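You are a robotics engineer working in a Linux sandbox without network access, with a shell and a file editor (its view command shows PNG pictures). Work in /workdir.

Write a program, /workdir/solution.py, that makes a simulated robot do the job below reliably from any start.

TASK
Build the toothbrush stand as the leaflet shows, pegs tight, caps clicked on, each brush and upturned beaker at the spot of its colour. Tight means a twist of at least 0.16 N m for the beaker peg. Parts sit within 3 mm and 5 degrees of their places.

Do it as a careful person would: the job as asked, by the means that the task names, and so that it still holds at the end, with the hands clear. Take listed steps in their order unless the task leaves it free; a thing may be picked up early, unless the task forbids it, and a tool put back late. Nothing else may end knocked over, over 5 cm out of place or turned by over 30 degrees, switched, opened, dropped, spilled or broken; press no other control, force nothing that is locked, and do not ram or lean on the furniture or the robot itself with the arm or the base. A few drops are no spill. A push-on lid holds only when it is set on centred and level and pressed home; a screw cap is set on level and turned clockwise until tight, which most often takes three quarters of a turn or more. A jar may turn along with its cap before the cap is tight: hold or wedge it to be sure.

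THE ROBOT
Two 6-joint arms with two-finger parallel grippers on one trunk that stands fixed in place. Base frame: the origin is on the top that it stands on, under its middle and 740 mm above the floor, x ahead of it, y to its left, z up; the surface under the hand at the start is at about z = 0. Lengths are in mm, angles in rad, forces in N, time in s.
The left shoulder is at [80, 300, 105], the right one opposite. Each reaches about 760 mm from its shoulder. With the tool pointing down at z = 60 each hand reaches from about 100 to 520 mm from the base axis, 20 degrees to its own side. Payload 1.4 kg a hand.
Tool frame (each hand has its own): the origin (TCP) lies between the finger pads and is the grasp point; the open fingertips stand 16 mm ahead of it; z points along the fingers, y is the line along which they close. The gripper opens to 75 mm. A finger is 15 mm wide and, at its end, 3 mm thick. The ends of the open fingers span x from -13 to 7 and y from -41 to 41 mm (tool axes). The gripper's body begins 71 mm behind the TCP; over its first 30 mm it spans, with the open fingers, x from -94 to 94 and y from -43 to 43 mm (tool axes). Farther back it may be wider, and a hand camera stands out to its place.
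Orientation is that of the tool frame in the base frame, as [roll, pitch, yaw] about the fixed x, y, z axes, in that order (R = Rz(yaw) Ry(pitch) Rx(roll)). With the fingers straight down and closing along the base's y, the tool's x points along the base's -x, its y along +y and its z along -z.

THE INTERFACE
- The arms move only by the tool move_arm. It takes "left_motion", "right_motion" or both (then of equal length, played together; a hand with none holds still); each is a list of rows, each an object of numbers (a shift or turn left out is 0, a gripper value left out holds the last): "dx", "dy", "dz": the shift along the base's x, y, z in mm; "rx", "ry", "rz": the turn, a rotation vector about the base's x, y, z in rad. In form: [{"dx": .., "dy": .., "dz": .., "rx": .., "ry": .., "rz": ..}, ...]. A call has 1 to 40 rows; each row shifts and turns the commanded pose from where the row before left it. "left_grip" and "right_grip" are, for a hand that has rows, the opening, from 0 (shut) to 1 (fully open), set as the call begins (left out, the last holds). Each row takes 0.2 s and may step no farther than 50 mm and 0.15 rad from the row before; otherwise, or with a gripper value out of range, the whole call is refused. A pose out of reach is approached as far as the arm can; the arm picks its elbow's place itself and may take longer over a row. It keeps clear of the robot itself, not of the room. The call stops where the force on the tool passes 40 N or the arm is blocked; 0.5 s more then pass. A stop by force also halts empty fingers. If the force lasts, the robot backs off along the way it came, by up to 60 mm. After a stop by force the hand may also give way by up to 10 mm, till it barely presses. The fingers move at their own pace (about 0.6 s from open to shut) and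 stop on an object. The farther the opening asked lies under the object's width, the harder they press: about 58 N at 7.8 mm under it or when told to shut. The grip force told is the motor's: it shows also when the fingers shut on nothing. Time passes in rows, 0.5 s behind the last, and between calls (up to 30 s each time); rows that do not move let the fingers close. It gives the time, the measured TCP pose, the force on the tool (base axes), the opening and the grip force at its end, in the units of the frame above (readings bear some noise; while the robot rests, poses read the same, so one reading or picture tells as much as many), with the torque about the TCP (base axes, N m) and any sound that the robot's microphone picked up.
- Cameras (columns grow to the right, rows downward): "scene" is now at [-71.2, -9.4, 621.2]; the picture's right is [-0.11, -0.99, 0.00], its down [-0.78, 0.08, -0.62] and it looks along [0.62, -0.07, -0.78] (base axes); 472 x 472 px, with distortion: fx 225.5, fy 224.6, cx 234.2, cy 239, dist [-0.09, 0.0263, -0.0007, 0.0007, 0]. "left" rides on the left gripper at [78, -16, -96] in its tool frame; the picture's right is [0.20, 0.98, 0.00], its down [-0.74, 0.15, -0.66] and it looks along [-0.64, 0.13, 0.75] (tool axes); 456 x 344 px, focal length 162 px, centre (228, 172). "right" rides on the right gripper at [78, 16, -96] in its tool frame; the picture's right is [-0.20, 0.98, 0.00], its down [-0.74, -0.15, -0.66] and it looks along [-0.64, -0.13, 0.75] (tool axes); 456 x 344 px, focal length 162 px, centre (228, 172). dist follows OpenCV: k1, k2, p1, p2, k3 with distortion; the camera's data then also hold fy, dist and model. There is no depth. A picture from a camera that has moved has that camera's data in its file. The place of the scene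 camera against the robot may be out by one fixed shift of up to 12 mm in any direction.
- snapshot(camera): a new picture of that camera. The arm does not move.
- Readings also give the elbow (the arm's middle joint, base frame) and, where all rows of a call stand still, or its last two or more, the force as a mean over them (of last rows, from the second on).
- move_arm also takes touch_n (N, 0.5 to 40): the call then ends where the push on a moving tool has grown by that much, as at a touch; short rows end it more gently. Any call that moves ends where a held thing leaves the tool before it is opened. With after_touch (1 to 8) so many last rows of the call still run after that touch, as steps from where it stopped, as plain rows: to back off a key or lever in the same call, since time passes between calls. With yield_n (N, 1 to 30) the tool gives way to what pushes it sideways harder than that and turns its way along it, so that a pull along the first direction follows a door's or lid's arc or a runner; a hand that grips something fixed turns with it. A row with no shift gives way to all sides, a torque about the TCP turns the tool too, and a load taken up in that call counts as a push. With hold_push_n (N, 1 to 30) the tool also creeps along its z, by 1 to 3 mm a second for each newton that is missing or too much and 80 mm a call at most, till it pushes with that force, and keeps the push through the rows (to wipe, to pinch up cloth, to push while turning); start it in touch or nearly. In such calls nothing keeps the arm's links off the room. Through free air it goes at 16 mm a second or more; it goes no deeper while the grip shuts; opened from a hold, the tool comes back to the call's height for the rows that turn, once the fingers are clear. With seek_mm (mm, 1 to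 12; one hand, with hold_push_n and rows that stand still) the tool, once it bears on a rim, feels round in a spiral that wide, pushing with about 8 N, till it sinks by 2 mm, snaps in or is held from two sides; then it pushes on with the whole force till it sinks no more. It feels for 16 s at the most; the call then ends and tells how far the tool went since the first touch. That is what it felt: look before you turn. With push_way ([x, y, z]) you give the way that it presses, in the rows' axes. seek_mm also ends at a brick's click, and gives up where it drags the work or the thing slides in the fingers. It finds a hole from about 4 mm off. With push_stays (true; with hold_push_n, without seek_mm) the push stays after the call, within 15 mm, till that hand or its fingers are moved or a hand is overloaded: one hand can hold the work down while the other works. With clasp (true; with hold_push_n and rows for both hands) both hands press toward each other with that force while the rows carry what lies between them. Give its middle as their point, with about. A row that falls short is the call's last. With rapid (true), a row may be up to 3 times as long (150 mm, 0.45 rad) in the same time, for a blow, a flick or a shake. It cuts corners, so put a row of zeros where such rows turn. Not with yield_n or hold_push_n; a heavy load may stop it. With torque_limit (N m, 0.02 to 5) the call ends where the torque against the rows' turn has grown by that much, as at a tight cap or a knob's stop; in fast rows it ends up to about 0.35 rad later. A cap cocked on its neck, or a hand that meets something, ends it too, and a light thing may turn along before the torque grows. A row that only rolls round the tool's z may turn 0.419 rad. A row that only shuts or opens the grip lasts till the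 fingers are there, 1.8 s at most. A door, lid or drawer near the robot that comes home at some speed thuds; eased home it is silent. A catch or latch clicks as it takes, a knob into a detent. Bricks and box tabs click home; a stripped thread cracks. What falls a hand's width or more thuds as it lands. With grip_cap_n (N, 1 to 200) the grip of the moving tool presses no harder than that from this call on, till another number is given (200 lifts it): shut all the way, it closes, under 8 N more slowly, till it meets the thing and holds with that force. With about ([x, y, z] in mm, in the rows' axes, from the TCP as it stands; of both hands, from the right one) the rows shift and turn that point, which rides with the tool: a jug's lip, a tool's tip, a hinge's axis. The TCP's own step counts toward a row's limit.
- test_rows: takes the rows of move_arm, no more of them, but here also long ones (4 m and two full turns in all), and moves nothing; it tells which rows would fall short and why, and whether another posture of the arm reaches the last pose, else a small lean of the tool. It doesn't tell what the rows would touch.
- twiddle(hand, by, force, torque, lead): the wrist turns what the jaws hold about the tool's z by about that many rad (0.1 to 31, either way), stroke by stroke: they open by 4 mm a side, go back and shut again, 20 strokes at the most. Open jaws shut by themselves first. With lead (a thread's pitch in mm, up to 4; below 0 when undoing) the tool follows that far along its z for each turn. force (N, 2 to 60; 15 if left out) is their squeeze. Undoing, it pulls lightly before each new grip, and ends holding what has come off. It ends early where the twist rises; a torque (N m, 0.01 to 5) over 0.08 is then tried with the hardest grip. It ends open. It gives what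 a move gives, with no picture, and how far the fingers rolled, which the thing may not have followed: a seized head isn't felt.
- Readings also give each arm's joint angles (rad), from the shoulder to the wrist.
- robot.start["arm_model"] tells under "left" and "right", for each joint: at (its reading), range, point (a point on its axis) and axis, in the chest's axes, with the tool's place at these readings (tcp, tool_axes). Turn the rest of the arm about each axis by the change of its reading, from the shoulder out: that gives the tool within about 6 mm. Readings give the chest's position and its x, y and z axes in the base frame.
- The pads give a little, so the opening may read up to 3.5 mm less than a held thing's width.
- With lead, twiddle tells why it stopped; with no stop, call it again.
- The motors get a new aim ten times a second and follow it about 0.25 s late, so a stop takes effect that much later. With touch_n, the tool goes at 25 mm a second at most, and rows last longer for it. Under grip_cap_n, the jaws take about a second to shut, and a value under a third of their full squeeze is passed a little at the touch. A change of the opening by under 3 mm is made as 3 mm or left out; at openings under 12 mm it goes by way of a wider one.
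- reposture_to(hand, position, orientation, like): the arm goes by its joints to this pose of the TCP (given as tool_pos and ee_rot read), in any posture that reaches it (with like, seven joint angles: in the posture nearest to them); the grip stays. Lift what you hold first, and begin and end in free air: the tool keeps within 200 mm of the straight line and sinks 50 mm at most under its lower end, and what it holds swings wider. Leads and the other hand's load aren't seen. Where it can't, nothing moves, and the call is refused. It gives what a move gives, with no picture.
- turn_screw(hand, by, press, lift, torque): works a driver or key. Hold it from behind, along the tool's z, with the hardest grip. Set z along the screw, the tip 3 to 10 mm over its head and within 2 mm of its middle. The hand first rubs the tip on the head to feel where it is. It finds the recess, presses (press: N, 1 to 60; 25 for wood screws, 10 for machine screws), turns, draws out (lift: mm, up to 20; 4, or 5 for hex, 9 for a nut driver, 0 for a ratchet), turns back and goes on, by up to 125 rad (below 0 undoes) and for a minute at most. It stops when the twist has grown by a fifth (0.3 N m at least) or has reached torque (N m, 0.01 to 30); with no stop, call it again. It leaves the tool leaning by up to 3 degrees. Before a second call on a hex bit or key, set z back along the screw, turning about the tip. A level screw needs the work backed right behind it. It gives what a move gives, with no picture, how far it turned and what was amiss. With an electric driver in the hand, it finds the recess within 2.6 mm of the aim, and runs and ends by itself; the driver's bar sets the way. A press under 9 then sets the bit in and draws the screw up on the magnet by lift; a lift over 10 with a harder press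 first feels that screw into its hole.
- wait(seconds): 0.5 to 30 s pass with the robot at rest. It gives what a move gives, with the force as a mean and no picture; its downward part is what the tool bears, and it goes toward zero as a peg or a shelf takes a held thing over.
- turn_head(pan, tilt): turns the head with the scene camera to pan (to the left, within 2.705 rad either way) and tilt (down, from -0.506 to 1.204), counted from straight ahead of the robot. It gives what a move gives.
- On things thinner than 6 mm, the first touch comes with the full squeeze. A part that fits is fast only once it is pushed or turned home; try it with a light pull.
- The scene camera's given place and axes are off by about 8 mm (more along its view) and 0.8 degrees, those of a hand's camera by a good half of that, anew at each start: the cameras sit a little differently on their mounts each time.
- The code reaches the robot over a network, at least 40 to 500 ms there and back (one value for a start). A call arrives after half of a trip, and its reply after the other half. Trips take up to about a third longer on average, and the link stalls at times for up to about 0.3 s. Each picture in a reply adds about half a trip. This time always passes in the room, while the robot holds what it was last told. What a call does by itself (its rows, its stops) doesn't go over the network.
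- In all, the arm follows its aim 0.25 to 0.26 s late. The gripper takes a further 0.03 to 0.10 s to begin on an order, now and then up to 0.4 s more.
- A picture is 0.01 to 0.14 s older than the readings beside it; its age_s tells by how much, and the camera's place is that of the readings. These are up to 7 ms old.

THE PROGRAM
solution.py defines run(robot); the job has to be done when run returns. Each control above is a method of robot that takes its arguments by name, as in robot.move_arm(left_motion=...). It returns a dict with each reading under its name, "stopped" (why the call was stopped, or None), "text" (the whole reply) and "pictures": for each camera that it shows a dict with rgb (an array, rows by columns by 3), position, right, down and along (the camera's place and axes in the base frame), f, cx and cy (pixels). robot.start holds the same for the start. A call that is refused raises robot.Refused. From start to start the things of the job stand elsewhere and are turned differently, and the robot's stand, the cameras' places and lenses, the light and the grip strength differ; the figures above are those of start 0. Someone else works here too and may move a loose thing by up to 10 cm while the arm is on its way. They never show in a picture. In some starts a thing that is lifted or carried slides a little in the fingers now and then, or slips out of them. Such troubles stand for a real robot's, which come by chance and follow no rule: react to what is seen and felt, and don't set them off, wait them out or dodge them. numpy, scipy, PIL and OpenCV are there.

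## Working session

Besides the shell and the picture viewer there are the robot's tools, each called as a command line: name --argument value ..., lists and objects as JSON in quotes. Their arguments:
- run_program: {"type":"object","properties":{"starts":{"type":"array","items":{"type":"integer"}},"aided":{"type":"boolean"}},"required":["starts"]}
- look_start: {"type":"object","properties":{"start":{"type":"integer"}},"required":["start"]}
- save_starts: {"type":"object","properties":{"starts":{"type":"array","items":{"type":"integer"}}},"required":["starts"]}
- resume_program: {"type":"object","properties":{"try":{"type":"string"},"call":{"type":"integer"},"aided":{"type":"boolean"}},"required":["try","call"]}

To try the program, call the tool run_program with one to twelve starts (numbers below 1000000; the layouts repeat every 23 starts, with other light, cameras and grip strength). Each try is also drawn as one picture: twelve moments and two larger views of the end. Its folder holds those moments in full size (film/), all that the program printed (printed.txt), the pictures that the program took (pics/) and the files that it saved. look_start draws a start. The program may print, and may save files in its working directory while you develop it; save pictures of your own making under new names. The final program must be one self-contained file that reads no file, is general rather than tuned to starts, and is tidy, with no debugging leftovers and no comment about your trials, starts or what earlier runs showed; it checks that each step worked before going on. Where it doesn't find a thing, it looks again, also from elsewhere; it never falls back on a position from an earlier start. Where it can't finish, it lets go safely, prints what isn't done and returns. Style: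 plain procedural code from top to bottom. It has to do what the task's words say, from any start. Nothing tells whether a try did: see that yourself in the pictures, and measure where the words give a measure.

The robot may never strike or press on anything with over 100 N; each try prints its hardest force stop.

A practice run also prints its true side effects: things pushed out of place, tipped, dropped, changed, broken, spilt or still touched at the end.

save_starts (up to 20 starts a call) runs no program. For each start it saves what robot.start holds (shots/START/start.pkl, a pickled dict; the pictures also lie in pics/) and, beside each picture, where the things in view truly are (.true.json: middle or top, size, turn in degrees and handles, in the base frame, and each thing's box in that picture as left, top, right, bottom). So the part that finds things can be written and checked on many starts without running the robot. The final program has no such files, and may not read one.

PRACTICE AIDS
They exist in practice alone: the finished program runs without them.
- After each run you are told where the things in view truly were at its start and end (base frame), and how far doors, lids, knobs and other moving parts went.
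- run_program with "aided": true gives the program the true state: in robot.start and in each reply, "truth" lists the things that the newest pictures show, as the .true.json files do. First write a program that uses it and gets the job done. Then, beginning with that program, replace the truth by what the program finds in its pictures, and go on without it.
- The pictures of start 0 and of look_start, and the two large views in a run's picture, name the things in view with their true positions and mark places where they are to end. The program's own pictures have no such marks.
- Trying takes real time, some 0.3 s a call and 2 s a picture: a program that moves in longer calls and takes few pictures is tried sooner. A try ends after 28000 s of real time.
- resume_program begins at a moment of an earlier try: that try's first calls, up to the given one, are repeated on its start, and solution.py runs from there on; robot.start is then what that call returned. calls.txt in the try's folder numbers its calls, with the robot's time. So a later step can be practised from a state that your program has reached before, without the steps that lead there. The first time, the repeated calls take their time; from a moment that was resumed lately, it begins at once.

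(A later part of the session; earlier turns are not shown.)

View /workdir/v/m0.png

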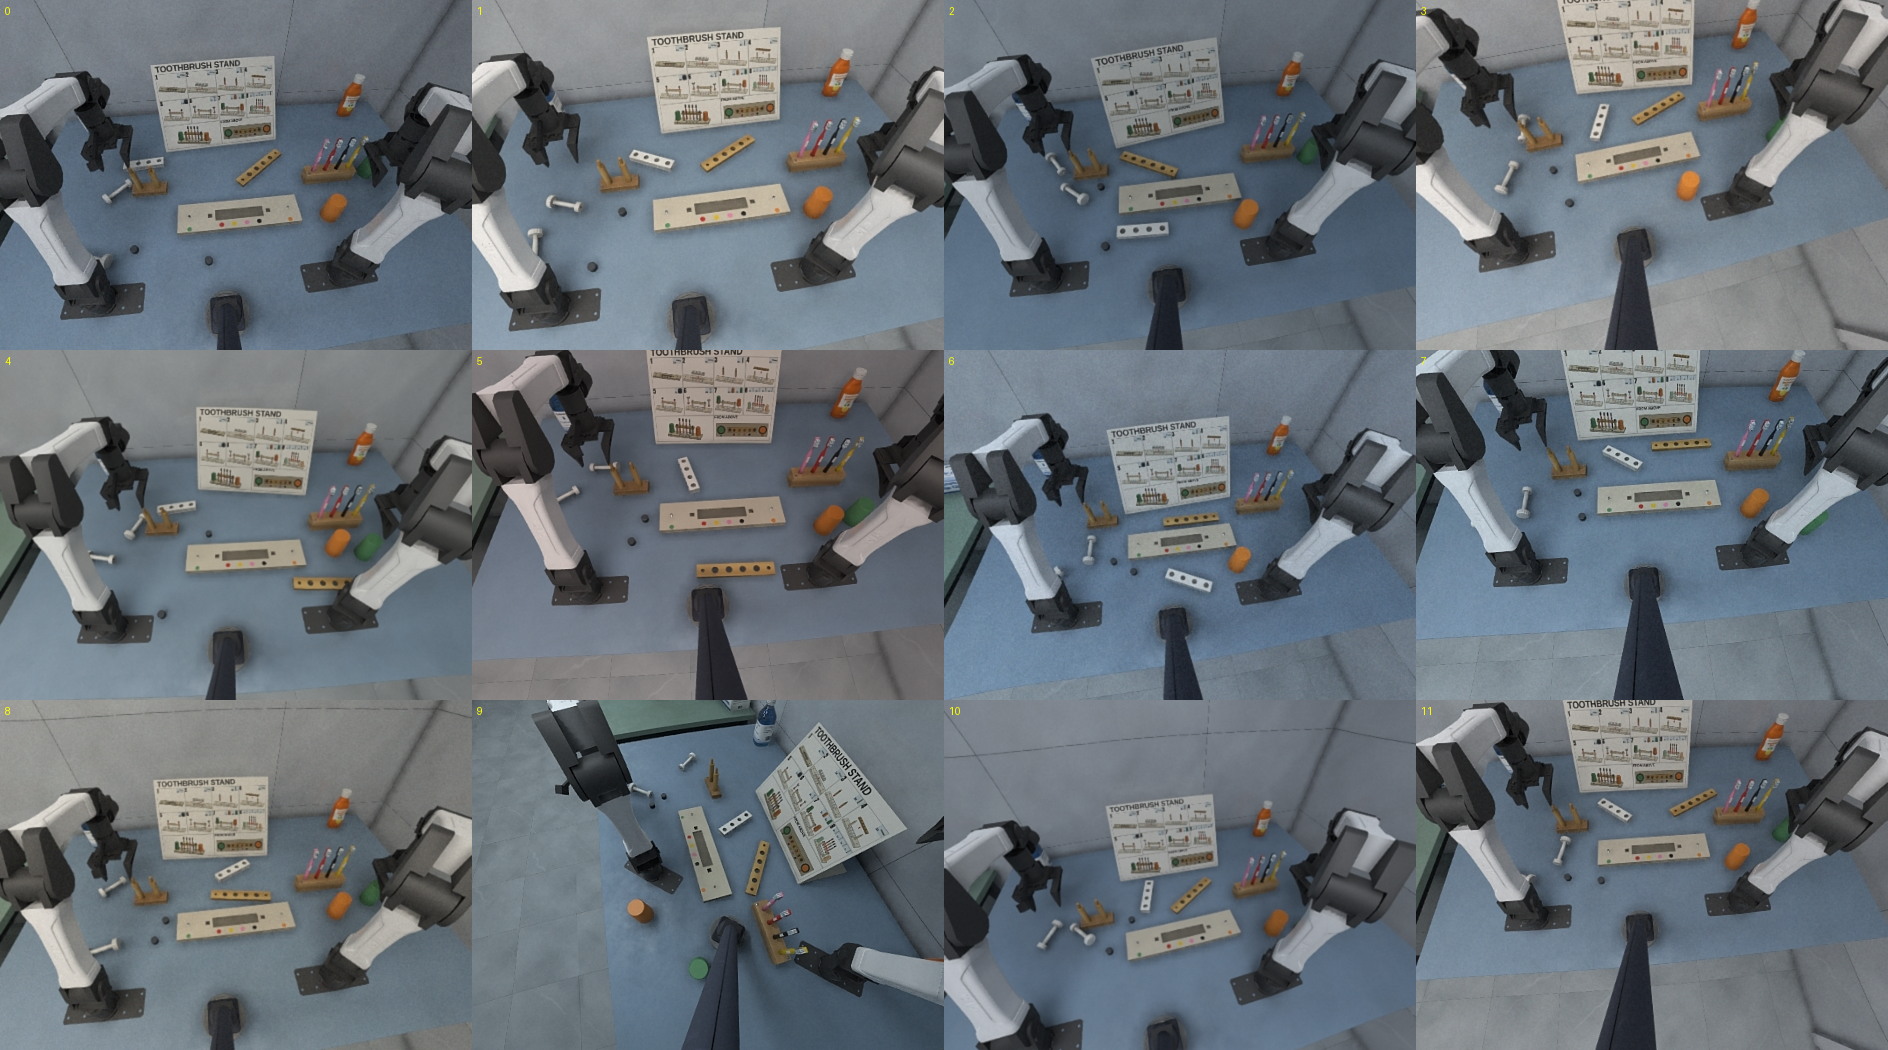

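View /workdir/v/m1.png

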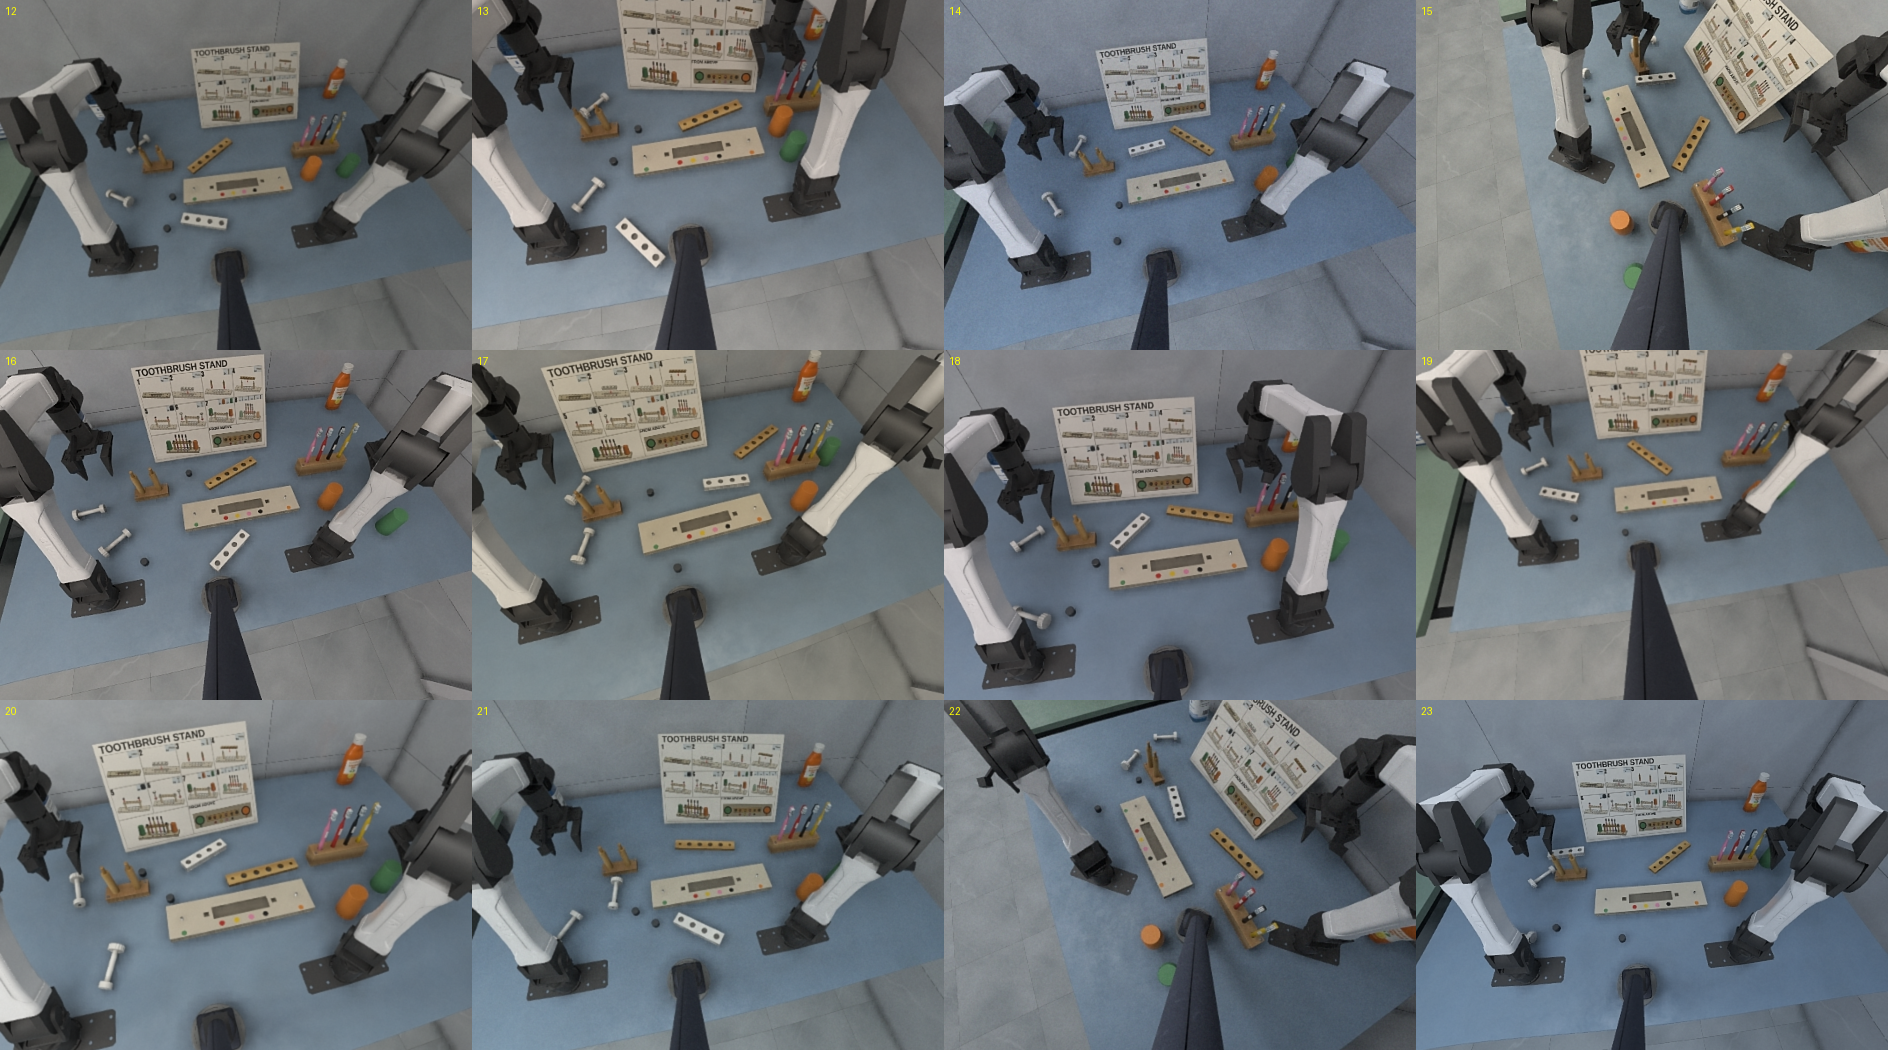

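```bash
cd /workdir; python3 - <<'E'
import json,glob,pickle
for s in range(23):
    seen={}
    for ss in (s,s+23):
      if ss>39: continue
      for c in ('scene','left','right'):
        for t in json.load(open(f'/workdir/shots/{ss}/pics/000_{c}.true.json'))['things']:
            k=(t['name'],tuple(t['centre']))
            if ss==s or t['name'] in('stand foot','leaflet'): seen[k]=t
    st=pickle.load(open(f'shots/{s}/start.pkl','rb'))
    print('start',s,st['left_tool_pos'],st['right_tool_pos'],st['head pan, tilt'],[st['pictures'][c]['f'] for c in ('scene','left','right')],[st['pictures'][c]['rgb'].shape[:2] for c in ('scene','left','right')])
    if s in(9,15,22,20,21,5):
        for k,t in sorted(seen.items()):
            print('    ',{a:b for a,b in t.items() if a!='box'})
    else:
        print('    ',[(t['name'],t['centre'][:2],t['yaw']) for k,t in sorted(seen.items()) if t['name'] in('stand foot','leaflet')])
E
```

```text
start 0 [397.0, 294.5, 114.7] [252.0, -487.4, 118.6] [-0.105, 0.902] [225.5, 162.5, 162.5] [(472, 472), (344, 456), (344, 456)]
     []
start 1 [397.4, 294.4, 117.4] [212.2, -515.2, 123.4] [-0.155, 0.929] [257.9, 162.5, 162.5] [(472, 472), (344, 456), (344, 456)]
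     []
start 2 [397.4, 295.3, 110.0] [216.9, -512.1, 118.6] [-0.145, 0.948] [227.7, 162.5, 162.5] [(472, 472), (344, 456), (344, 456)]
     []
start 3 [396.6, 294.7, 121.7] [228.5, -506.2, 124.4] [-0.236, 1.108] [229.0, 162.5, 162.5] [(472, 472), (344, 456), (344, 456)]
     []
start 4 [397.4, 294.8, 114.3] [240.6, -497.3, 117.9] [-0.058, 0.911] [222.3, 162.5, 162.5] [(472, 472), (344, 456), (344, 456)]
     []
start 5 [397.1, 295.3, 118.1] [229.6, -502.9, 128.8] [-0.068, 1.051] [234.5, 162.5, 162.5] [(472, 472), (344, 456), (344, 456)]
     {'name': 'bamboo post', 'centre': [378.0, 187.0, 65.0], 'size': [19.0, 19.0, 115.0], 'yaw': -90.0, 'tilt': 0, 'foot_top_z': [7.0, 122.0]}
     {'name': 'bamboo post', 'centre': [378.0, 243.0, 65.0], 'size': [19.0, 19.0, 115.0], 'yaw': -90.0, 'tilt': 0, 'foot_top_z': [7.0, 122.0]}
     {'name': 'beaker peg', 'centre': [356.0, 429.0, 16.0], 'size': [36.0, 36.0, 95.0], 'yaw': -55.0, 'tilt': 87, 'foot_top_z': [-4.0, 36.0]}
     {'name': 'beaker peg', 'centre': [467.0, 313.0, 16.0], 'size': [36.0, 36.0, 95.0], 'yaw': 83.0, 'tilt': 87, 'foot_top_z': [-4.0, 36.0]}
     {'name': 'black toothbrush', 'centre': [362.0, -395.0, 96.0], 'size': [12.0, 18.0, 185.0], 'yaw': -100.0, 'tilt': 3, 'foot_top_z': [4.0, 189.0]}
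     {'name': 'brush bridge', 'centre': [90.0, -80.0, 6.0], 'size': [204.0, 34.0, 12.0], 'yaw': 88.0, 'tilt': 0, 'foot_top_z': [0.0, 12.0]}
     {'name': 'drip dish', 'centre': [417.0, 32.0, 10.0], 'size': [140.0, 32.0, 19.0], 'yaw': -165.0, 'tilt': 0, 'foot_top_z': [0.0, 19.0]}
     {'name': 'green beaker', 'centre': [220.0, -451.0, 43.0], 'size': [56.0, 56.0, 86.0], 'yaw': 92.0, 'tilt': 0, 'foot_top_z': [0.0, 86.0]}
     {'name': 'mouthwash bottle', 'centre': [703.0, 470.0, 107.0], 'size': [76.0, 76.0, 213.0], 'yaw': -95.0, 'tilt': 0, 'foot_top_z': [0.0, 213.0]}
     {'name': 'orange beaker', 'centre': [198.0, -353.0, 43.0], 'size': [56.0, 56.0, 86.0], 'yaw': -29.0, 'tilt': 0, 'foot_top_z': [0.0, 86.0]}
     {'name': 'pink toothbrush', 'centre': [365.0, -315.0, 97.0], 'size': [12.0, 18.0, 185.0], 'yaw': -90.0, 'tilt': 0, 'foot_top_z': [4.0, 189.0]}
     {'name': 'post cap', 'centre': [189.0, 199.0, 9.0], 'size': [21.0, 21.0, 17.0], 'yaw': -101.0, 'tilt': 0, 'foot_top_z': [0.0, 17.0]}
     {'name': 'post cap', 'centre': [262.0, 165.0, 9.0], 'size': [21.0, 21.0, 17.0], 'yaw': -92.0, 'tilt': 0, 'foot_top_z': [0.0, 17.0]}
     {'name': 'red toothbrush', 'centre': [365.0, -355.0, 97.0], 'size': [12.0, 18.0, 185.0], 'yaw': -90.0, 'tilt': 0, 'foot_top_z': [4.0, 189.0]}
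     {'name': 'stand foot', 'centre': [258.0, -60.0, 16.0], 'size': [360.0, 90.0, 31.0], 'yaw': -90.0, 'tilt': 0, 'foot_top_z': [0.0, 31.0]}
     {'name': 'yellow toothbrush', 'centre': [363.0, -435.0, 97.0], 'size': [12.0, 18.0, 185.0], 'yaw': -105.0, 'tilt': 2, 'foot_top_z': [4.0, 189.0]}
start 6 [397.6, 294.7, 114.3] [211.2, -516.4, 118.5] [-0.143, 0.949] [204.9, 162.5, 162.5] [(472, 472), (344, 456), (344, 456)]
     [('leaflet', [518.0, -68.0], -86.0)]
start 7 [397.9, 294.9, 123.2] [230.3, -502.0, 127.6] [-0.098, 1.101] [235.9, 162.5, 162.5] [(472, 472), (344, 456), (344, 456)]
     [('leaflet', [619.0, -11.0], -89.0), ('stand foot', [258.0, -60.0], -90.0)]
start 8 [398.0, 294.9, 115.9] [218.8, -512.9, 121.5] [-0.133, 0.836] [217.6, 162.5, 162.5] [(472, 472), (344, 456), (344, 456)]
     []
start 9 [157.4, 539.0, 130.1] [308.9, -295.2, 293.0] [0.501, 1.141] [197.6, 162.5, 162.5] [(472, 472), (344, 456), (344, 456)]
     {'name': 'bamboo post', 'centre': [470.0, 289.0, 65.0], 'size': [19.0, 19.0, 115.0], 'yaw': -135.0, 'tilt': 0, 'foot_top_z': [7.0, 122.0]}
     {'name': 'bamboo post', 'centre': [510.0, 329.0, 65.0], 'size': [19.0, 19.0, 115.0], 'yaw': -135.0, 'tilt': 0, 'foot_top_z': [7.0, 122.0]}
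     {'name': 'beaker peg', 'centre': [323.0, 548.0, 16.0], 'size': [36.0, 36.0, 95.0], 'yaw': -85.0, 'tilt': 87, 'foot_top_z': [-4.0, 36.0]}
     {'name': 'beaker peg', 'centre': [565.0, 480.0, 16.0], 'size': [36.0, 36.0, 95.0], 'yaw': 176.0, 'tilt': 87, 'foot_top_z': [-4.0, 36.0]}
     {'name': 'black toothbrush', 'centre': [49.0, -113.0, 97.0], 'size': [12.0, 18.0, 185.0], 'yaw': -135.0, 'tilt': 0, 'foot_top_z': [4.0, 189.0]}
     {'name': 'brush bridge', 'centre': [247.0, 7.0, 6.0], 'size': [204.0, 34.0, 12.0], 'yaw': -171.0, 'tilt': 0, 'foot_top_z': [0.0, 12.0]}
     {'name': 'drip dish', 'centre': [367.0, 149.0, 10.0], 'size': [140.0, 32.0, 19.0], 'yaw': -22.0, 'tilt': 0, 'foot_top_z': [0.0, 19.0]}
     {'name': 'green beaker', 'centre': [-112.0, 25.0, 43.0], 'size': [56.0, 56.0, 86.0], 'yaw': 156.0, 'tilt': 0, 'foot_top_z': [0.0, 86.0]}
     {'name': 'leaflet', 'centre': [475.0, -62.0, 133.0], 'size': [420.0, 193.0, 265.0], 'yaw': -138.0, 'tilt': 0, 'foot_top_z': [0.0, 265.0]}
     {'name': 'orange beaker', 'centre': [-67.0, 242.0, 43.0], 'size': [56.0, 56.0, 86.0], 'yaw': -65.0, 'tilt': 0, 'foot_top_z': [0.0, 86.0]}
     {'name': 'pink toothbrush', 'centre': [106.0, -57.0, 97.0], 'size': [12.0, 18.0, 185.0], 'yaw': -135.0, 'tilt': 0, 'foot_top_z': [4.0, 189.0]}
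     {'name': 'post cap', 'centre': [287.0, 467.0, 9.0], 'size': [21.0, 21.0, 17.0], 'yaw': -41.0, 'tilt': 0, 'foot_top_z': [0.0, 17.0]}
     {'name': 'post cap', 'centre': [350.0, 455.0, 9.0], 'size': [21.0, 21.0, 17.0], 'yaw': 167.0, 'tilt': 0, 'foot_top_z': [0.0, 17.0]}
     {'name': 'red toothbrush', 'centre': [78.0, -85.0, 97.0], 'size': [12.0, 18.0, 185.0], 'yaw': -135.0, 'tilt': 0, 'foot_top_z': [4.0, 189.0]}
     {'name': 'shower gel bottle', 'centre': [151.0, -490.0, 88.0], 'size': [68.0, 42.0, 175.0], 'yaw': -130.0, 'tilt': 0, 'foot_top_z': [0.0, 175.0]}
     {'name': 'stand foot', 'centre': [211.0, 199.0, 16.0], 'size': [360.0, 90.0, 31.0], 'yaw': -135.0, 'tilt': 0, 'foot_top_z': [0.0, 31.0]}
     {'name': 'yellow toothbrush', 'centre': [21.0, -141.0, 97.0], 'size': [12.0, 18.0, 185.0], 'yaw': -135.0, 'tilt': 0, 'foot_top_z': [4.0, 189.0]}
start 10 [397.9, 294.8, 117.9] [197.7, -525.3, 128.0] [-0.244, 0.782] [198.3, 162.5, 162.5] [(472, 472), (344, 456), (344, 456)]
     []
start 11 [397.5, 296.7, 113.9] [234.9, -499.9, 120.6] [-0.103, 1.129] [215.9, 162.5, 162.5] [(472, 472), (344, 456), (344, 456)]
     [('leaflet', [634.0, -11.0], -91.0)]
start 12 [397.3, 295.2, 114.9] [222.8, -508.8, 121.4] [-0.134, 0.969] [204.8, 162.5, 162.5] [(472, 472), (344, 456), (344, 456)]
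     []
start 13 [398.0, 294.6, 125.6] [396.7, -299.2, 131.4] [-0.185, 1.101] [249.8, 162.5, 162.5] [(472, 472), (344, 456), (344, 456)]
     [('leaflet', [591.0, -99.0], -103.0), ('stand foot', [258.0, -60.0], -90.0)]
start 14 [398.0, 295.0, 112.2] [192.3, -528.1, 124.7] [-0.23, 0.986] [198.6, 162.5, 162.5] [(472, 472), (344, 456), (344, 456)]
     [('stand foot', [258.0, -110.0], -90.0)]
start 15 [395.1, 294.6, 122.1] [298.9, -242.2, 126.5] [0.408, 1.182] [216.9, 162.5, 162.5] [(472, 472), (344, 456), (344, 456)]
     {'name': 'bamboo post', 'centre': [470.0, 289.0, 65.0], 'size': [19.0, 19.0, 115.0], 'yaw': -135.0, 'tilt': 0, 'foot_top_z': [7.0, 122.0]}
     {'name': 'bamboo post', 'centre': [510.0, 329.0, 65.0], 'size': [19.0, 19.0, 115.0], 'yaw': -135.0, 'tilt': 0, 'foot_top_z': [7.0, 122.0]}
     {'name': 'beaker peg', 'centre': [360.0, 496.0, 16.0], 'size': [36.0, 36.0, 95.0], 'yaw': 87.0, 'tilt': 87, 'foot_top_z': [-4.0, 36.0]}
     {'name': 'beaker peg', 'centre': [597.0, 338.0, 16.0], 'size': [36.0, 36.0, 95.0], 'yaw': -47.0, 'tilt': 87, 'foot_top_z': [-4.0, 36.0]}
     {'name': 'black toothbrush', 'centre': [49.0, -113.0, 97.0], 'size': [12.0, 18.0, 185.0], 'yaw': -135.0, 'tilt': 0, 'foot_top_z': [4.0, 189.0]}
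     {'name': 'brush bridge', 'centre': [253.0, 20.0, 6.0], 'size': [204.0, 34.0, 12.0], 'yaw': -6.0, 'tilt': 0, 'foot_top_z': [0.0, 12.0]}
     {'name': 'drip dish', 'centre': [440.0, 222.0, 10.0], 'size': [140.0, 32.0, 19.0], 'yaw': 122.0, 'tilt': 0, 'foot_top_z': [0.0, 19.0]}
     {'name': 'green beaker', 'centre': [-153.0, 21.0, 43.0], 'size': [56.0, 56.0, 86.0], 'yaw': -87.0, 'tilt': 0, 'foot_top_z': [0.0, 86.0]}
     {'name': 'orange beaker', 'centre': [-54.0, 103.0, 43.0], 'size': [56.0, 56.0, 86.0], 'yaw': 30.0, 'tilt': 0, 'foot_top_z': [0.0, 86.0]}
     {'name': 'pink toothbrush', 'centre': [106.0, -57.0, 97.0], 'size': [12.0, 18.0, 185.0], 'yaw': -135.0, 'tilt': 0, 'foot_top_z': [4.0, 189.0]}
     {'name': 'post cap', 'centre': [269.0, 397.0, 9.0], 'size': [21.0, 21.0, 17.0], 'yaw': -65.0, 'tilt': 0, 'foot_top_z': [0.0, 17.0]}
     {'name': 'post cap', 'centre': [294.0, 433.0, 9.0], 'size': [21.0, 21.0, 17.0], 'yaw': 34.0, 'tilt': 0, 'foot_top_z': [0.0, 17.0]}
     {'name': 'red toothbrush', 'centre': [78.0, -85.0, 97.0], 'size': [12.0, 18.0, 185.0], 'yaw': -135.0, 'tilt': 0, 'foot_top_z': [4.0, 189.0]}
     {'name': 'shower gel bottle', 'centre': [151.0, -490.0, 88.0], 'size': [68.0, 42.0, 175.0], 'yaw': -130.0, 'tilt': 0, 'foot_top_z': [0.0, 175.0]}
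     {'name': 'stand foot', 'centre': [211.0, 199.0, 16.0], 'size': [360.0, 90.0, 31.0], 'yaw': -135.0, 'tilt': 0, 'foot_top_z': [0.0, 31.0]}
     {'name': 'yellow toothbrush', 'centre': [21.0, -141.0, 97.0], 'size': [12.0, 18.0, 185.0], 'yaw': -135.0, 'tilt': 0, 'foot_top_z': [4.0, 189.0]}
start 16 [397.5, 294.3, 117.5] [182.2, -528.2, 123.8] [-0.222, 1.073] [222.3, 162.5, 162.5] [(472, 472), (344, 456), (344, 456)]
     [('leaflet', [609.0, -62.0], -91.0)]
start 17 [397.2, 295.2, 115.0] [194.0, -626.3, 115.9] [-0.284, 1.068] [240.5, 162.5, 162.5] [(472, 472), (344, 456), (344, 456)]
     []
start 18 [397.9, 295.4, 117.8] [397.0, -298.7, 125.7] [-0.162, 0.888] [260.5, 162.5, 162.5] [(472, 472), (344, 456), (344, 456)]
     [('leaflet', [622.0, 32.0], -93.0), ('stand foot', [258.0, -60.0], -90.0)]
start 19 [396.9, 294.7, 112.5] [274.2, -586.0, 116.0] [-0.14, 1.201] [196.1, 162.5, 162.5] [(472, 472), (344, 456), (344, 456)]
     []
start 20 [397.6, 294.4, 107.1] [199.8, -522.1, 120.9] [-0.234, 0.923] [270.9, 162.5, 162.5] [(472, 472), (344, 456), (344, 456)]
     {'name': 'bamboo post', 'centre': [378.0, 137.0, 65.0], 'size': [19.0, 19.0, 115.0], 'yaw': -90.0, 'tilt': 0, 'foot_top_z': [7.0, 122.0]}
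     {'name': 'bamboo post', 'centre': [378.0, 193.0, 65.0], 'size': [19.0, 19.0, 115.0], 'yaw': -90.0, 'tilt': 0, 'foot_top_z': [7.0, 122.0]}
     {'name': 'beaker peg', 'centre': [181.0, 204.0, 16.0], 'size': [36.0, 36.0, 95.0], 'yaw': 163.0, 'tilt': 87, 'foot_top_z': [-4.0, 36.0]}
     {'name': 'beaker peg', 'centre': [408.0, 296.0, 16.0], 'size': [36.0, 36.0, 95.0], 'yaw': -170.0, 'tilt': 87, 'foot_top_z': [-4.0, 36.0]}
     {'name': 'black toothbrush', 'centre': [365.0, -445.0, 97.0], 'size': [12.0, 18.0, 185.0], 'yaw': -90.0, 'tilt': 0, 'foot_top_z': [4.0, 189.0]}
     {'name': 'brush bridge', 'centre': [359.0, -199.0, 6.0], 'size': [204.0, 34.0, 12.0], 'yaw': -86.0, 'tilt': 0, 'foot_top_z': [0.0, 12.0]}
     {'name': 'drip dish', 'centre': [455.0, -53.0, 10.0], 'size': [140.0, 32.0, 19.0], 'yaw': -65.0, 'tilt': 0, 'foot_top_z': [0.0, 19.0]}
     {'name': 'green beaker', 'centre': [242.0, -504.0, 43.0], 'size': [56.0, 56.0, 86.0], 'yaw': 94.0, 'tilt': 0, 'foot_top_z': [0.0, 86.0]}
     {'name': 'leaflet', 'centre': [636.0, -30.0, 133.0], 'size': [420.0, 193.0, 265.0], 'yaw': -86.0, 'tilt': 0, 'foot_top_z': [0.0, 265.0]}
     {'name': 'mouthwash bottle', 'centre': [703.0, 420.0, 107.0], 'size': [76.0, 76.0, 213.0], 'yaw': -95.0, 'tilt': 0, 'foot_top_z': [0.0, 213.0]}
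     {'name': 'orange beaker', 'centre': [194.0, -374.0, 43.0], 'size': [56.0, 56.0, 86.0], 'yaw': -180.0, 'tilt': 0, 'foot_top_z': [0.0, 86.0]}
     {'name': 'pink toothbrush', 'centre': [365.0, -365.0, 97.0], 'size': [12.0, 18.0, 185.0], 'yaw': -90.0, 'tilt': 0, 'foot_top_z': [4.0, 189.0]}
     {'name': 'post cap', 'centre': [331.0, 58.0, 9.0], 'size': [21.0, 21.0, 17.0], 'yaw': -177.0, 'tilt': 0, 'foot_top_z': [0.0, 17.0]}
     {'name': 'post cap', 'centre': [433.0, 126.0, 9.0], 'size': [21.0, 21.0, 17.0], 'yaw': -133.0, 'tilt': 0, 'foot_top_z': [0.0, 17.0]}
     {'name': 'red toothbrush', 'centre': [365.0, -405.0, 97.0], 'size': [12.0, 18.0, 185.0], 'yaw': -90.0, 'tilt': 0, 'foot_top_z': [4.0, 189.0]}
     {'name': 'yellow toothbrush', 'centre': [365.0, -485.0, 97.0], 'size': [12.0, 18.0, 185.0], 'yaw': -90.0, 'tilt': 0, 'foot_top_z': [4.0, 189.0]}
start 21 [397.9, 295.0, 111.1] [170.1, -534.4, 122.5] [-0.202, 0.967] [230.8, 162.5, 162.5] [(472, 472), (344, 456), (344, 456)]
     {'name': 'bamboo post', 'centre': [378.0, 137.0, 65.0], 'size': [19.0, 19.0, 115.0], 'yaw': -90.0, 'tilt': 0, 'foot_top_z': [7.0, 122.0]}
     {'name': 'bamboo post', 'centre': [378.0, 193.0, 65.0], 'size': [19.0, 19.0, 115.0], 'yaw': -90.0, 'tilt': 0, 'foot_top_z': [7.0, 122.0]}
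     {'name': 'beaker peg', 'centre': [197.0, 311.0, 16.0], 'size': [36.0, 36.0, 95.0], 'yaw': 142.0, 'tilt': 87, 'foot_top_z': [-4.0, 36.0]}
     {'name': 'beaker peg', 'centre': [283.0, 178.0, 16.0], 'size': [36.0, 36.0, 95.0], 'yaw': 173.0, 'tilt': 87, 'foot_top_z': [-4.0, 36.0]}
     {'name': 'black toothbrush', 'centre': [365.0, -445.0, 97.0], 'size': [12.0, 18.0, 185.0], 'yaw': -90.0, 'tilt': 0, 'foot_top_z': [4.0, 189.0]}
     {'name': 'brush bridge', 'centre': [422.0, -123.0, 6.0], 'size': [204.0, 34.0, 12.0], 'yaw': 78.0, 'tilt': 0, 'foot_top_z': [0.0, 12.0]}
     {'name': 'drip dish', 'centre': [130.0, -47.0, 10.0], 'size': [140.0, 32.0, 19.0], 'yaw': -128.0, 'tilt': 0, 'foot_top_z': [0.0, 19.0]}
     {'name': 'green beaker', 'centre': [200.0, -500.0, 43.0], 'size': [56.0, 56.0, 86.0], 'yaw': 11.0, 'tilt': 0, 'foot_top_z': [0.0, 86.0]}
     {'name': 'lid', 'centre': [703.0, 420.0, 202.0], 'size': [38.0, 38.0, 30.0], 'yaw': -95.0, 'tilt': 0, 'foot_top_z': [187.0, 217.0]}
     {'name': 'mouthwash bottle', 'centre': [703.0, 420.0, 107.0], 'size': [76.0, 76.0, 213.0], 'yaw': -95.0, 'tilt': 0, 'foot_top_z': [0.0, 213.0]}
     {'name': 'orange beaker', 'centre': [178.0, -389.0, 43.0], 'size': [56.0, 56.0, 86.0], 'yaw': 142.0, 'tilt': 0, 'foot_top_z': [0.0, 86.0]}
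     {'name': 'pink toothbrush', 'centre': [365.0, -365.0, 97.0], 'size': [12.0, 18.0, 185.0], 'yaw': -90.0, 'tilt': 0, 'foot_top_z': [4.0, 189.0]}
     {'name': 'post cap', 'centre': [169.0, 67.0, 9.0], 'size': [21.0, 21.0, 17.0], 'yaw': -166.0, 'tilt': 0, 'foot_top_z': [0.0, 17.0]}
     {'name': 'post cap', 'centre': [215.0, 121.0, 9.0], 'size': [21.0, 21.0, 17.0], 'yaw': 126.0, 'tilt': 0, 'foot_top_z': [0.0, 17.0]}
     {'name': 'red toothbrush', 'centre': [365.0, -405.0, 97.0], 'size': [12.0, 18.0, 185.0], 'yaw': -90.0, 'tilt': 0, 'foot_top_z': [4.0, 189.0]}
     {'name': 'yellow toothbrush', 'centre': [365.0, -485.0, 97.0], 'size': [12.0, 18.0, 185.0], 'yaw': -90.0, 'tilt': 0, 'foot_top_z': [4.0, 189.0]}
start 22 [197.2, 624.9, 107.7] [298.8, -242.5, 127.3] [0.337, 1.147] [223.0, 162.5, 162.5] [(472, 472), (344, 456), (344, 456)]
     {'name': 'bamboo post', 'centre': [470.0, 289.0, 65.0], 'size': [19.0, 19.0, 115.0], 'yaw': -135.0, 'tilt': 0, 'foot_top_z': [7.0, 122.0]}
     {'name': 'bamboo post', 'centre': [510.0, 329.0, 65.0], 'size': [19.0, 19.0, 115.0], 'yaw': -135.0, 'tilt': 0, 'foot_top_z': [7.0, 122.0]}
     {'name': 'beaker peg', 'centre': [524.0, 417.0, 16.0], 'size': [36.0, 36.0, 95.0], 'yaw': -7.0, 'tilt': 87, 'foot_top_z': [-4.0, 36.0]}
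     {'name': 'beaker peg', 'centre': [696.0, 341.0, 16.0], 'size': [36.0, 36.0, 95.0], 'yaw': 111.0, 'tilt': 87, 'foot_top_z': [-4.0, 36.0]}
     {'name': 'black toothbrush', 'centre': [49.0, -113.0, 97.0], 'size': [12.0, 18.0, 185.0], 'yaw': -135.0, 'tilt': 0, 'foot_top_z': [4.0, 189.0]}
     {'name': 'brush bridge', 'centre': [263.0, -54.0, 6.0], 'size': [204.0, 34.0, 12.0], 'yaw': 58.0, 'tilt': 0, 'foot_top_z': [0.0, 12.0]}
     {'name': 'drip dish', 'centre': [382.0, 185.0, 10.0], 'size': [140.0, 32.0, 19.0], 'yaw': -148.0, 'tilt': 0, 'foot_top_z': [0.0, 19.0]}
     {'name': 'green beaker', 'centre': [-128.0, 24.0, 43.0], 'size': [56.0, 56.0, 86.0], 'yaw': -15.0, 'tilt': 0, 'foot_top_z': [0.0, 86.0]}
     {'name': 'leaflet', 'centre': [545.0, -11.0, 133.0], 'size': [420.0, 193.0, 265.0], 'yaw': -132.0, 'tilt': 0, 'foot_top_z': [0.0, 265.0]}
     {'name': 'orange beaker', 'centre': [-60.0, 91.0, 43.0], 'size': [56.0, 56.0, 86.0], 'yaw': 76.0, 'tilt': 0, 'foot_top_z': [0.0, 86.0]}
     {'name': 'pink toothbrush', 'centre': [106.0, -57.0, 97.0], 'size': [12.0, 18.0, 185.0], 'yaw': -135.0, 'tilt': 0, 'foot_top_z': [4.0, 189.0]}
     {'name': 'post cap', 'centre': [271.0, 427.0, 9.0], 'size': [21.0, 21.0, 17.0], 'yaw': 0.0, 'tilt': 0, 'foot_top_z': [0.0, 17.0]}
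     {'name': 'post cap', 'centre': [440.0, 350.0, 9.0], 'size': [21.0, 21.0, 17.0], 'yaw': -29.0, 'tilt': 0, 'foot_top_z': [0.0, 17.0]}
     {'name': 'red toothbrush', 'centre': [78.0, -85.0, 97.0], 'size': [12.0, 18.0, 185.0], 'yaw': -135.0, 'tilt': 0, 'foot_top_z': [4.0, 189.0]}
     {'name': 'shower gel bottle', 'centre': [151.0, -490.0, 88.0], 'size': [68.0, 42.0, 175.0], 'yaw': -130.0, 'tilt': 0, 'foot_top_z': [0.0, 175.0]}
     {'name': 'yellow toothbrush', 'centre': [21.0, -141.0, 97.0], 'size': [12.0, 18.0, 185.0], 'yaw': -135.0, 'tilt': 0, 'foot_top_z': [4.0, 189.0]}
```

```bash
cd /workdir; python3 -c "
from PIL import Image
im=Image.open('shots/9/pics/000_scene.png'); im.resize((1180,1180),Image.LANCZOS).save('v/a.png')
"; python3 -c "
import pickle
s=pickle.load(open('/workdir/shots/9/start.pkl','rb'))
print(s['text']); print(s['arm_model'])
for c,p in s['pictures'].items(): print(c,{a:(b if a!='rgb' else b.shape) for a,b in p.items()})"
```

```text
time_s: 0.0
left_tool_pos: [157.4, 539.0, 130.1]
left_ee_rot: [-3.139, -0.014, -3.131]
left_force: [0.0, 0.5, -0.3]
left_wrist_torque: [0.01, 0.02, 0.01]
left_finger_gap: 75.0
left_grasp_force: 0.1
left_joint angles: [-1.031, 0.031, 0.0, 1.777, 1.344, 1.581, -1.021]
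left_elbow: [75.1, 323.9, 368.9]
right_tool_pos: [308.9, -295.2, 293.0]
right_ee_rot: [3.129, 0.503, 3.138]
right_force: [0.5, 0.2, -0.2]
right_wrist_torque: [0.07, -0.01, 0.02]
right_finger_gap: 75.0
right_grasp_force: 0.1
right_joint angles: [0.014, -0.166, 0.0, 1.293, 1.513, 1.566, 0.014]
right_elbow: [36.0, -299.9, 365.0]
chest position: [-0.1, 0.1, 105.0]
chest axes: [[1.0, 0.0, 0.0], [0.0, 1.0, 0.0], [0.0, 0.0, 1.0]]
head pan, tilt: [0.501, 1.141]
{'left': {'at': [-1.03132, 0.03142, 0.0, 1.77657, 1.34338, 1.58074, -1.02067], 'range': [[-2.58309, 3.01942], [-1.53589, 2.05949], [0.0, 0.0], [0.03491, 3.05433], [-1.53589, 1.53589], [0.03491, 3.10669], [-2.05949, 2.05949]], 'point': [[60.0, 300.0, -40.9], [70.3, 317.1, 0.0], [70.3, 317.1, 0.0], [74.5, 324.2, 263.9], [204.1, 540.7, 264.7], [224.0, 574.0, 190.3], [203.2, 540.0, 155.4]], 'axis': [[0.0, 0.0, -1.0], [-0.858, 0.5136, 0.0], [0.0, 0.0, 0.0], [-0.858, 0.5136, 0.0], [-0.858, 0.5136, 0.0], [0.5136, 0.858, -0.0098], [0.0136, 0.0032, 0.9999]], 'slides': [False, False, False, False, False, False, False], 'tcp': [157.5, 539.1, 25.0], 'tool_axes': [[-0.9999, -0.0107, 0.0136], [-0.0107, 0.9999, -0.0031], [-0.0136, -0.0032, -0.9999]]}, 'right': {'at': [0.01326, -0.16581, 0.0, 1.29294, 1.51233, 1.56643, 0.01449], 'range': [[-2.58309, 3.01942], [-1.53589, 2.05949], [0.0, 0.0], [0.03491, 3.05433], [-1.53589, 1.53589], [0.03491, 3.10669], [-2.05949, 2.05949]], 'point': [[60.0, -300.0, -40.9], [80.0, -299.7, 0.0], [80.0, -299.7, 0.0], [36.4, -300.3, 260.4], [231.9, -297.7, 419.8], [302.2, -296.8, 373.9], [284.5, -296.8, 324.0]], 'axis': [[0.0, 0.0, 1.0], [-0.0133, 0.9999, 0.0], [0.0, 0.0, 0.0], [-0.0133, 0.9999, 0.0], [-0.0133, 0.9999, 0.0], [-0.8765, -0.0117, -0.4813], [0.4812, 0.0108, -0.8766]], 'slides': [False, False, False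, False, False, False, False], 'tcp': [309.0, -295.3, 188.0], 'tool_axes': [[-0.8766, 0.0029, -0.4812], [-0.0027, 0.9999, 0.0108], [0.4812, 0.0108, -0.8766]]}}
scene {'position': array([-99.1,  33.4, 602.1]), 'right': array([ 0.4807, -0.8769,  0.    ]), 'down': array([-0.7975, -0.4372, -0.4157]), 'along': array([ 0.3645,  0.1998, -0.9095]), 'f': 197.6, 'cx': 234.2, 'cy': 239.0, 'fy': 196.8, 'dist': array([-0.09  ,  0.0263, -0.0007,  0.0007,  0.    ]), 'model': 'radial', 'age_s': 0.027, 'rgb': (472, 472, 3)}
right {'position': array([ 193.7, -279.3,  340.4]), 'right': array([0.1754, 0.9786, 0.1082]), 'down': array([ 0.3329, -0.1624,  0.9289]), 'along': array([ 0.9265, -0.1269, -0.3543]), 'f': 162.5, 'cx': 228.0, 'cy': 172.0, 'age_s': 0.039, 'rgb': (344, 456, 3)}
left {'position': array([ 80.8, 522.1, 227.7]), 'right': array([-2.135e-01,  9.770e-01, -1.000e-04]), 'down': array([0.7464, 0.1631, 0.6452]), 'along': array([ 0.6304,  0.1377, -0.764 ]), 'f': 162.5, 'cx': 228.0, 'cy': 172.0, 'age_s': 0.033, 'rgb': (344, 456, 3)}
```

View /workdir/v/a.png

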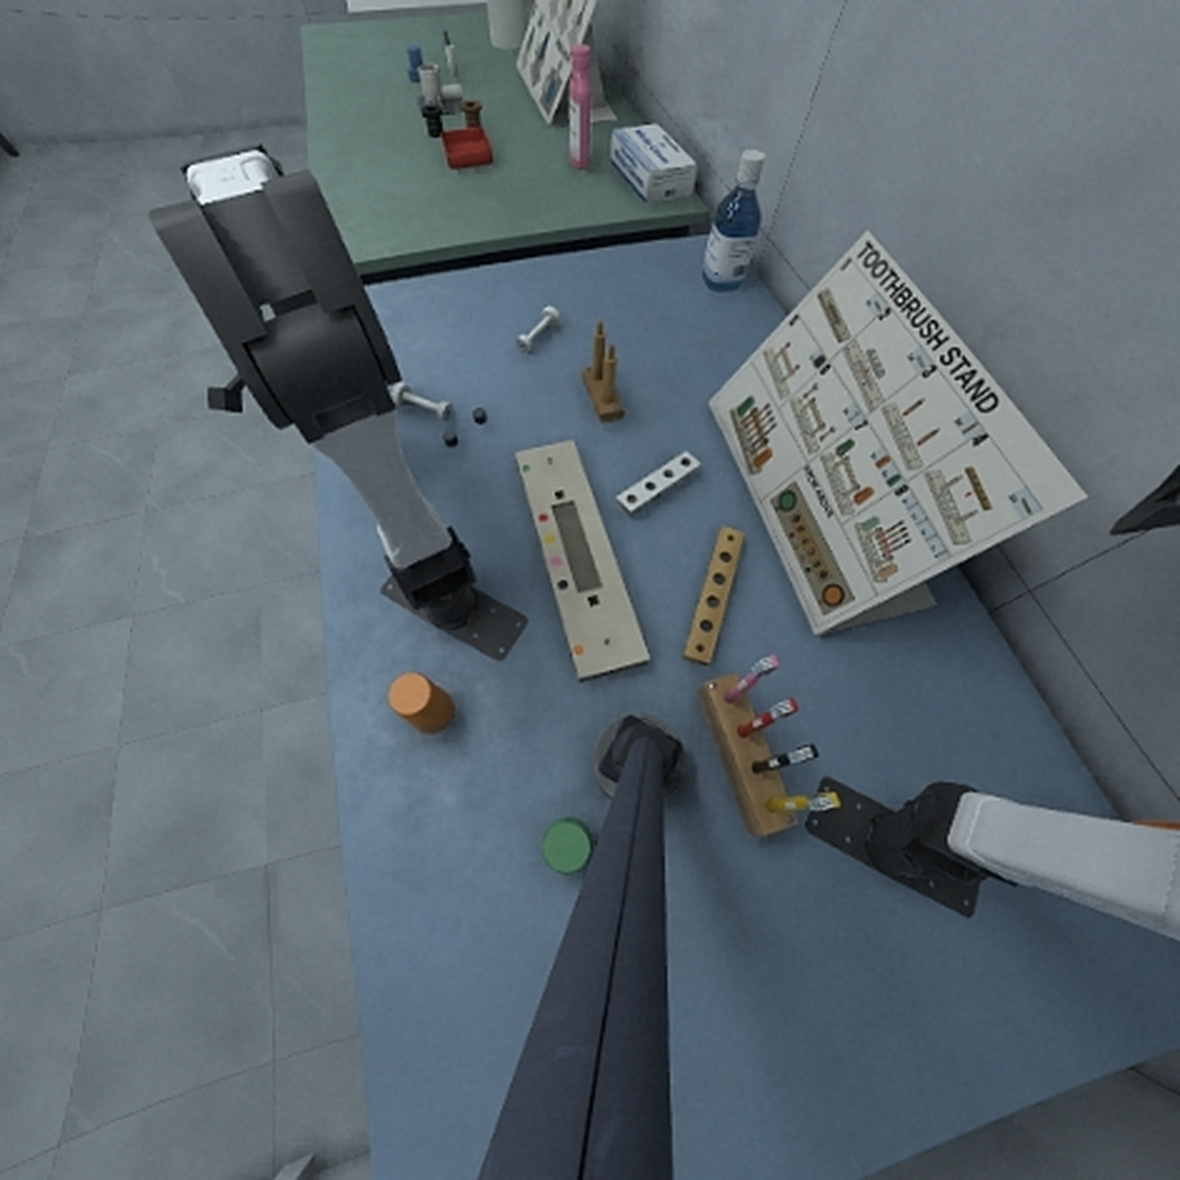

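```bash
cd /workdir
cat > solution.py <<'E'
import numpy as np, pickle, time
from scipy.spatial.transform import Rotation as Rot
LOG=[]
def rpy(r): return Rot.from_euler('xyz',r).as_matrix()
def tool(yaw,tilt):
    return Rot.from_euler('z',yaw).as_matrix()@Rot.from_euler('y',-tilt).as_matrix()@np.diag([-1.,1,-1])
def run(robot):
    s=robot.start
    print([m for m in dir(robot) if not m.startswith('_')])
    cmd={h:[np.array(s[h+'_tool_pos']),rpy(s[h+'_ee_rot'])] for h in('left','right')}
    def go(h,p,R,**kw):
        p=np.array(p,float)
        d=p-cmd[h][0]; rv=Rot.from_matrix(R@cmd[h][1].T).as_rotvec()
        n=int(max(1,np.ceil(np.linalg.norm(d)/30),np.ceil(np.linalg.norm(rv)/0.12)))
        rows=[dict(zip(('dx','dy','dz','rx','ry','rz'),map(float,np.r_[d,rv]/n)))]*n
        t=time.time()
        r=robot.move_arm(**{h+'_motion':rows},**kw)
        cmd[h]=[p,R]
        print('go',h,p,'->',r[h+'_tool_pos'],np.round(Rot.from_matrix(rpy(r[h+'_ee_rot'])@R.T).as_rotvec(),3),r[h+'_force'],r['stopped'],list(r.get('pictures',{})),r['time_s'],round(time.time()-t,2))
        LOG.append(('go',h,p,R,r))
        return r
    def snap(c):
        t=time.time()
        r=robot.snapshot(camera=c); LOG.append(('snap',c,r)); print('snap',c,r['time_s'],round(time.time()-t,2)); return r
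    r=go('left',[380,300,175],tool(0,0.3)); print(r['text']); print(r.keys())
    r=snap('left'); print(r['text']); print(r.keys())
    go('left',[340,120,180],tool(-0.5,0.3)); snap('left')
    go('left',[300,20,160],tool(-0.6,0.0)); snap('left')
    go('left',[300,20,80],tool(-0.6,0.0)); snap('left')
    go('left',[300,70,70],tool(-0.0,0.0)); snap('left')
    go('left',[300,20,160],tool(-0.6,0.0)); snap('left')
    go('left',[470,80,150],tool(-0.1,0.3)); snap('left')
    go('left',[500,60,230],tool(-0.1,0.45)); snap('left')
    go('left',[500,-60,230],tool(-0.1,0.55)); snap('left')
    go('left',[470,-90,120],tool(-0.1,0.2)); snap('left')
    go('left',[340,120,180],tool(-0.5,0.3))
    go('left',[380,300,175],tool(0,0.3)); snap('left')
    pickle.dump(LOG,open('log.pkl','wb'))
E
```

```text
(no output)
```

run_program --starts '[0]' --aided true

```text
start 0: the program crashed; ended at 1 s after 2 calls; force stops 0; side effects: none; picture: runs/004_start0/film.png
truly, at the start (base frame, mm): drip dish middle [486.0, 249.0, 10.0], turned 94.0 degrees; brush bridge middle [436.0, -156.0, 6.0], turned 128.0 degrees; bamboo post middle [378.0, 243.0, 65.0], turned -90.0 degrees; bamboo post middle [378.0, 187.0, 65.0], turned -90.0 degrees; green beaker middle [374.0, -525.0, 43.0], turned -119.0 degrees; orange beaker middle [231.0, -334.0, 43.0], turned 126.0 degrees; red toothbrush middle [365.0, -355.0, 97.0], turned -90.0 degrees; yellow toothbrush middle [365.0, -435.0, 97.0], turned -90.0 degrees; pink toothbrush middle [365.0, -315.0, 97.0], turned -90.0 degrees; black toothbrush middle [365.0, -395.0, 97.0], turned -90.0 degrees; post cap middle [132.0, 37.0, 9.0], turned 167.0 degrees; beaker peg middle [163.0, 344.0, 16.0], turned 74.0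 degrees; post cap middle [181.0, 238.0, 9.0], turned 179.0 degrees; beaker peg middle [375.0, 317.0, 16.0], turned -45.0 degrees; mouthwash bottle middle [703.0, 470.0, 107.0], turned -95.0 degrees; lid middle [703.0, 470.0, 202.0], turned -95.0 degrees
truly, at the end (base frame, mm): drip dish middle [486.0, 249.0, 10.0], turned 94.0 degrees; brush bridge middle [436.0, -156.0, 6.0], turned 128.0 degrees; bamboo post middle [378.0, 243.0, 65.0], turned -90.0 degrees; bamboo post middle [378.0, 187.0, 65.0], turned -90.0 degrees; green beaker middle [374.0, -525.0, 43.0], turned -119.0 degrees; orange beaker middle [231.0, -334.0, 43.0], turned 126.0 degrees; red toothbrush middle [365.0, -355.0, 97.0], turned -90.0 degrees; yellow toothbrush middle [365.0, -435.0, 97.0], turned -90.0 degrees; pink toothbrush middle [365.0, -315.0, 97.0], turned -90.0 degrees; black toothbrush middle [365.0, -395.0, 97.0], turned -90.0 degrees; post cap middle [132.0, 37.0, 9.0], turned 167.0 degrees; beaker peg middle [163.0, 344.0, 16.0], turned 74.0 degrees; post cap middle [181.0, 238.0, 9.0], turned 179.0 degrees; beaker peg middle [375.0, 317.0, 16.0], turned -45.0 degrees; mouthwash bottle middle [703.0, 470.0, 107.0], turned -95.0 degrees; stand foot middle [258.0, -60.0, 16.0], turned -90.0 degrees
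['Refused', 'start']
go left [380. 300. 175.] -> [378.2, 295.9, 176.0] [-0.01   0.015  0.004] [3.5, -1.0, 4.0] None [] 1.2 2.6
time_s: 1.2
left_tool_pos: [378.2, 295.9, 176.0]
left_ee_rot: [-3.131, 0.285, -3.135]
left_force: [3.5, -1.0, 4.0]
left_wrist_torque: [-0.07, 0.0, 0.05]
left_finger_gap: 74.9
left_grasp_force: 0.1
left_joint angles: [0.007, 0.099, 0.0, 1.508, 1.251, 1.564, 0.012]
left_elbow: [106.1, 300.2, 367.9]
right_tool_pos: [251.9, -487.6, 118.6]
right_ee_rot: [-3.135, -0.006, -3.138]
right_force: [0.1, 0.4, 0.5]
right_wrist_torque: [0.01, -0.02, 0.01]
right_finger_gap: 74.9
right_grasp_force: 0.2
right_joint angles: [-0.667, 0.112, 0.0, 1.735, 1.297, 1.58, -0.67]
right_elbow: [98.9, -329.9, 367.0]
left joints allow a turn about the tool's z of: [2.094, -2.094]
chest position: [0.2, 0.1, 105.0]
chest axes: [[1.0, 0.0, 0.0], [0.0, 1.0, 0.0], [0.0, 0.0, 1.0]]
head pan, tilt: [-0.105, 0.902]
dict_keys(['stopped', 'text', 'time_s', 'left_tool_pos', 'left_ee_rot', 'left_force', 'left_wrist_torque', 'left_finger_gap', 'left_grasp_force', 'left_joint angles', 'left_elbow', 'right_tool_pos', 'right_ee_rot', 'right_force', 'right_wrist_torque', 'right_finger_gap', 'right_grasp_force', 'right_joint angles', 'right_elbow', "left joints allow a turn about the tool's z of", 'chest position', 'chest axes', 'head pan, tilt', 'truth', 'pictures'])
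Traceback (most recent call last):
  File "solution.py", line 26, in run
    r=snap('left'); print(r['text']); print(r.keys())
  File "solution.py", line 24, in snap
    r=robot.snapshot(camera=c); LOG.append(('snap',c,r)); print('snap',c,r['time_s'],round(time.time()-t,2)); return r
                                                                         ~^^^^^^^^^^
KeyError: 'time_s'
```

```bash
cd /workdir; sed -i "s/print('snap',c,r\['time_s'\],/print('snap',c,/" solution.py
```

```text
(no output)
```

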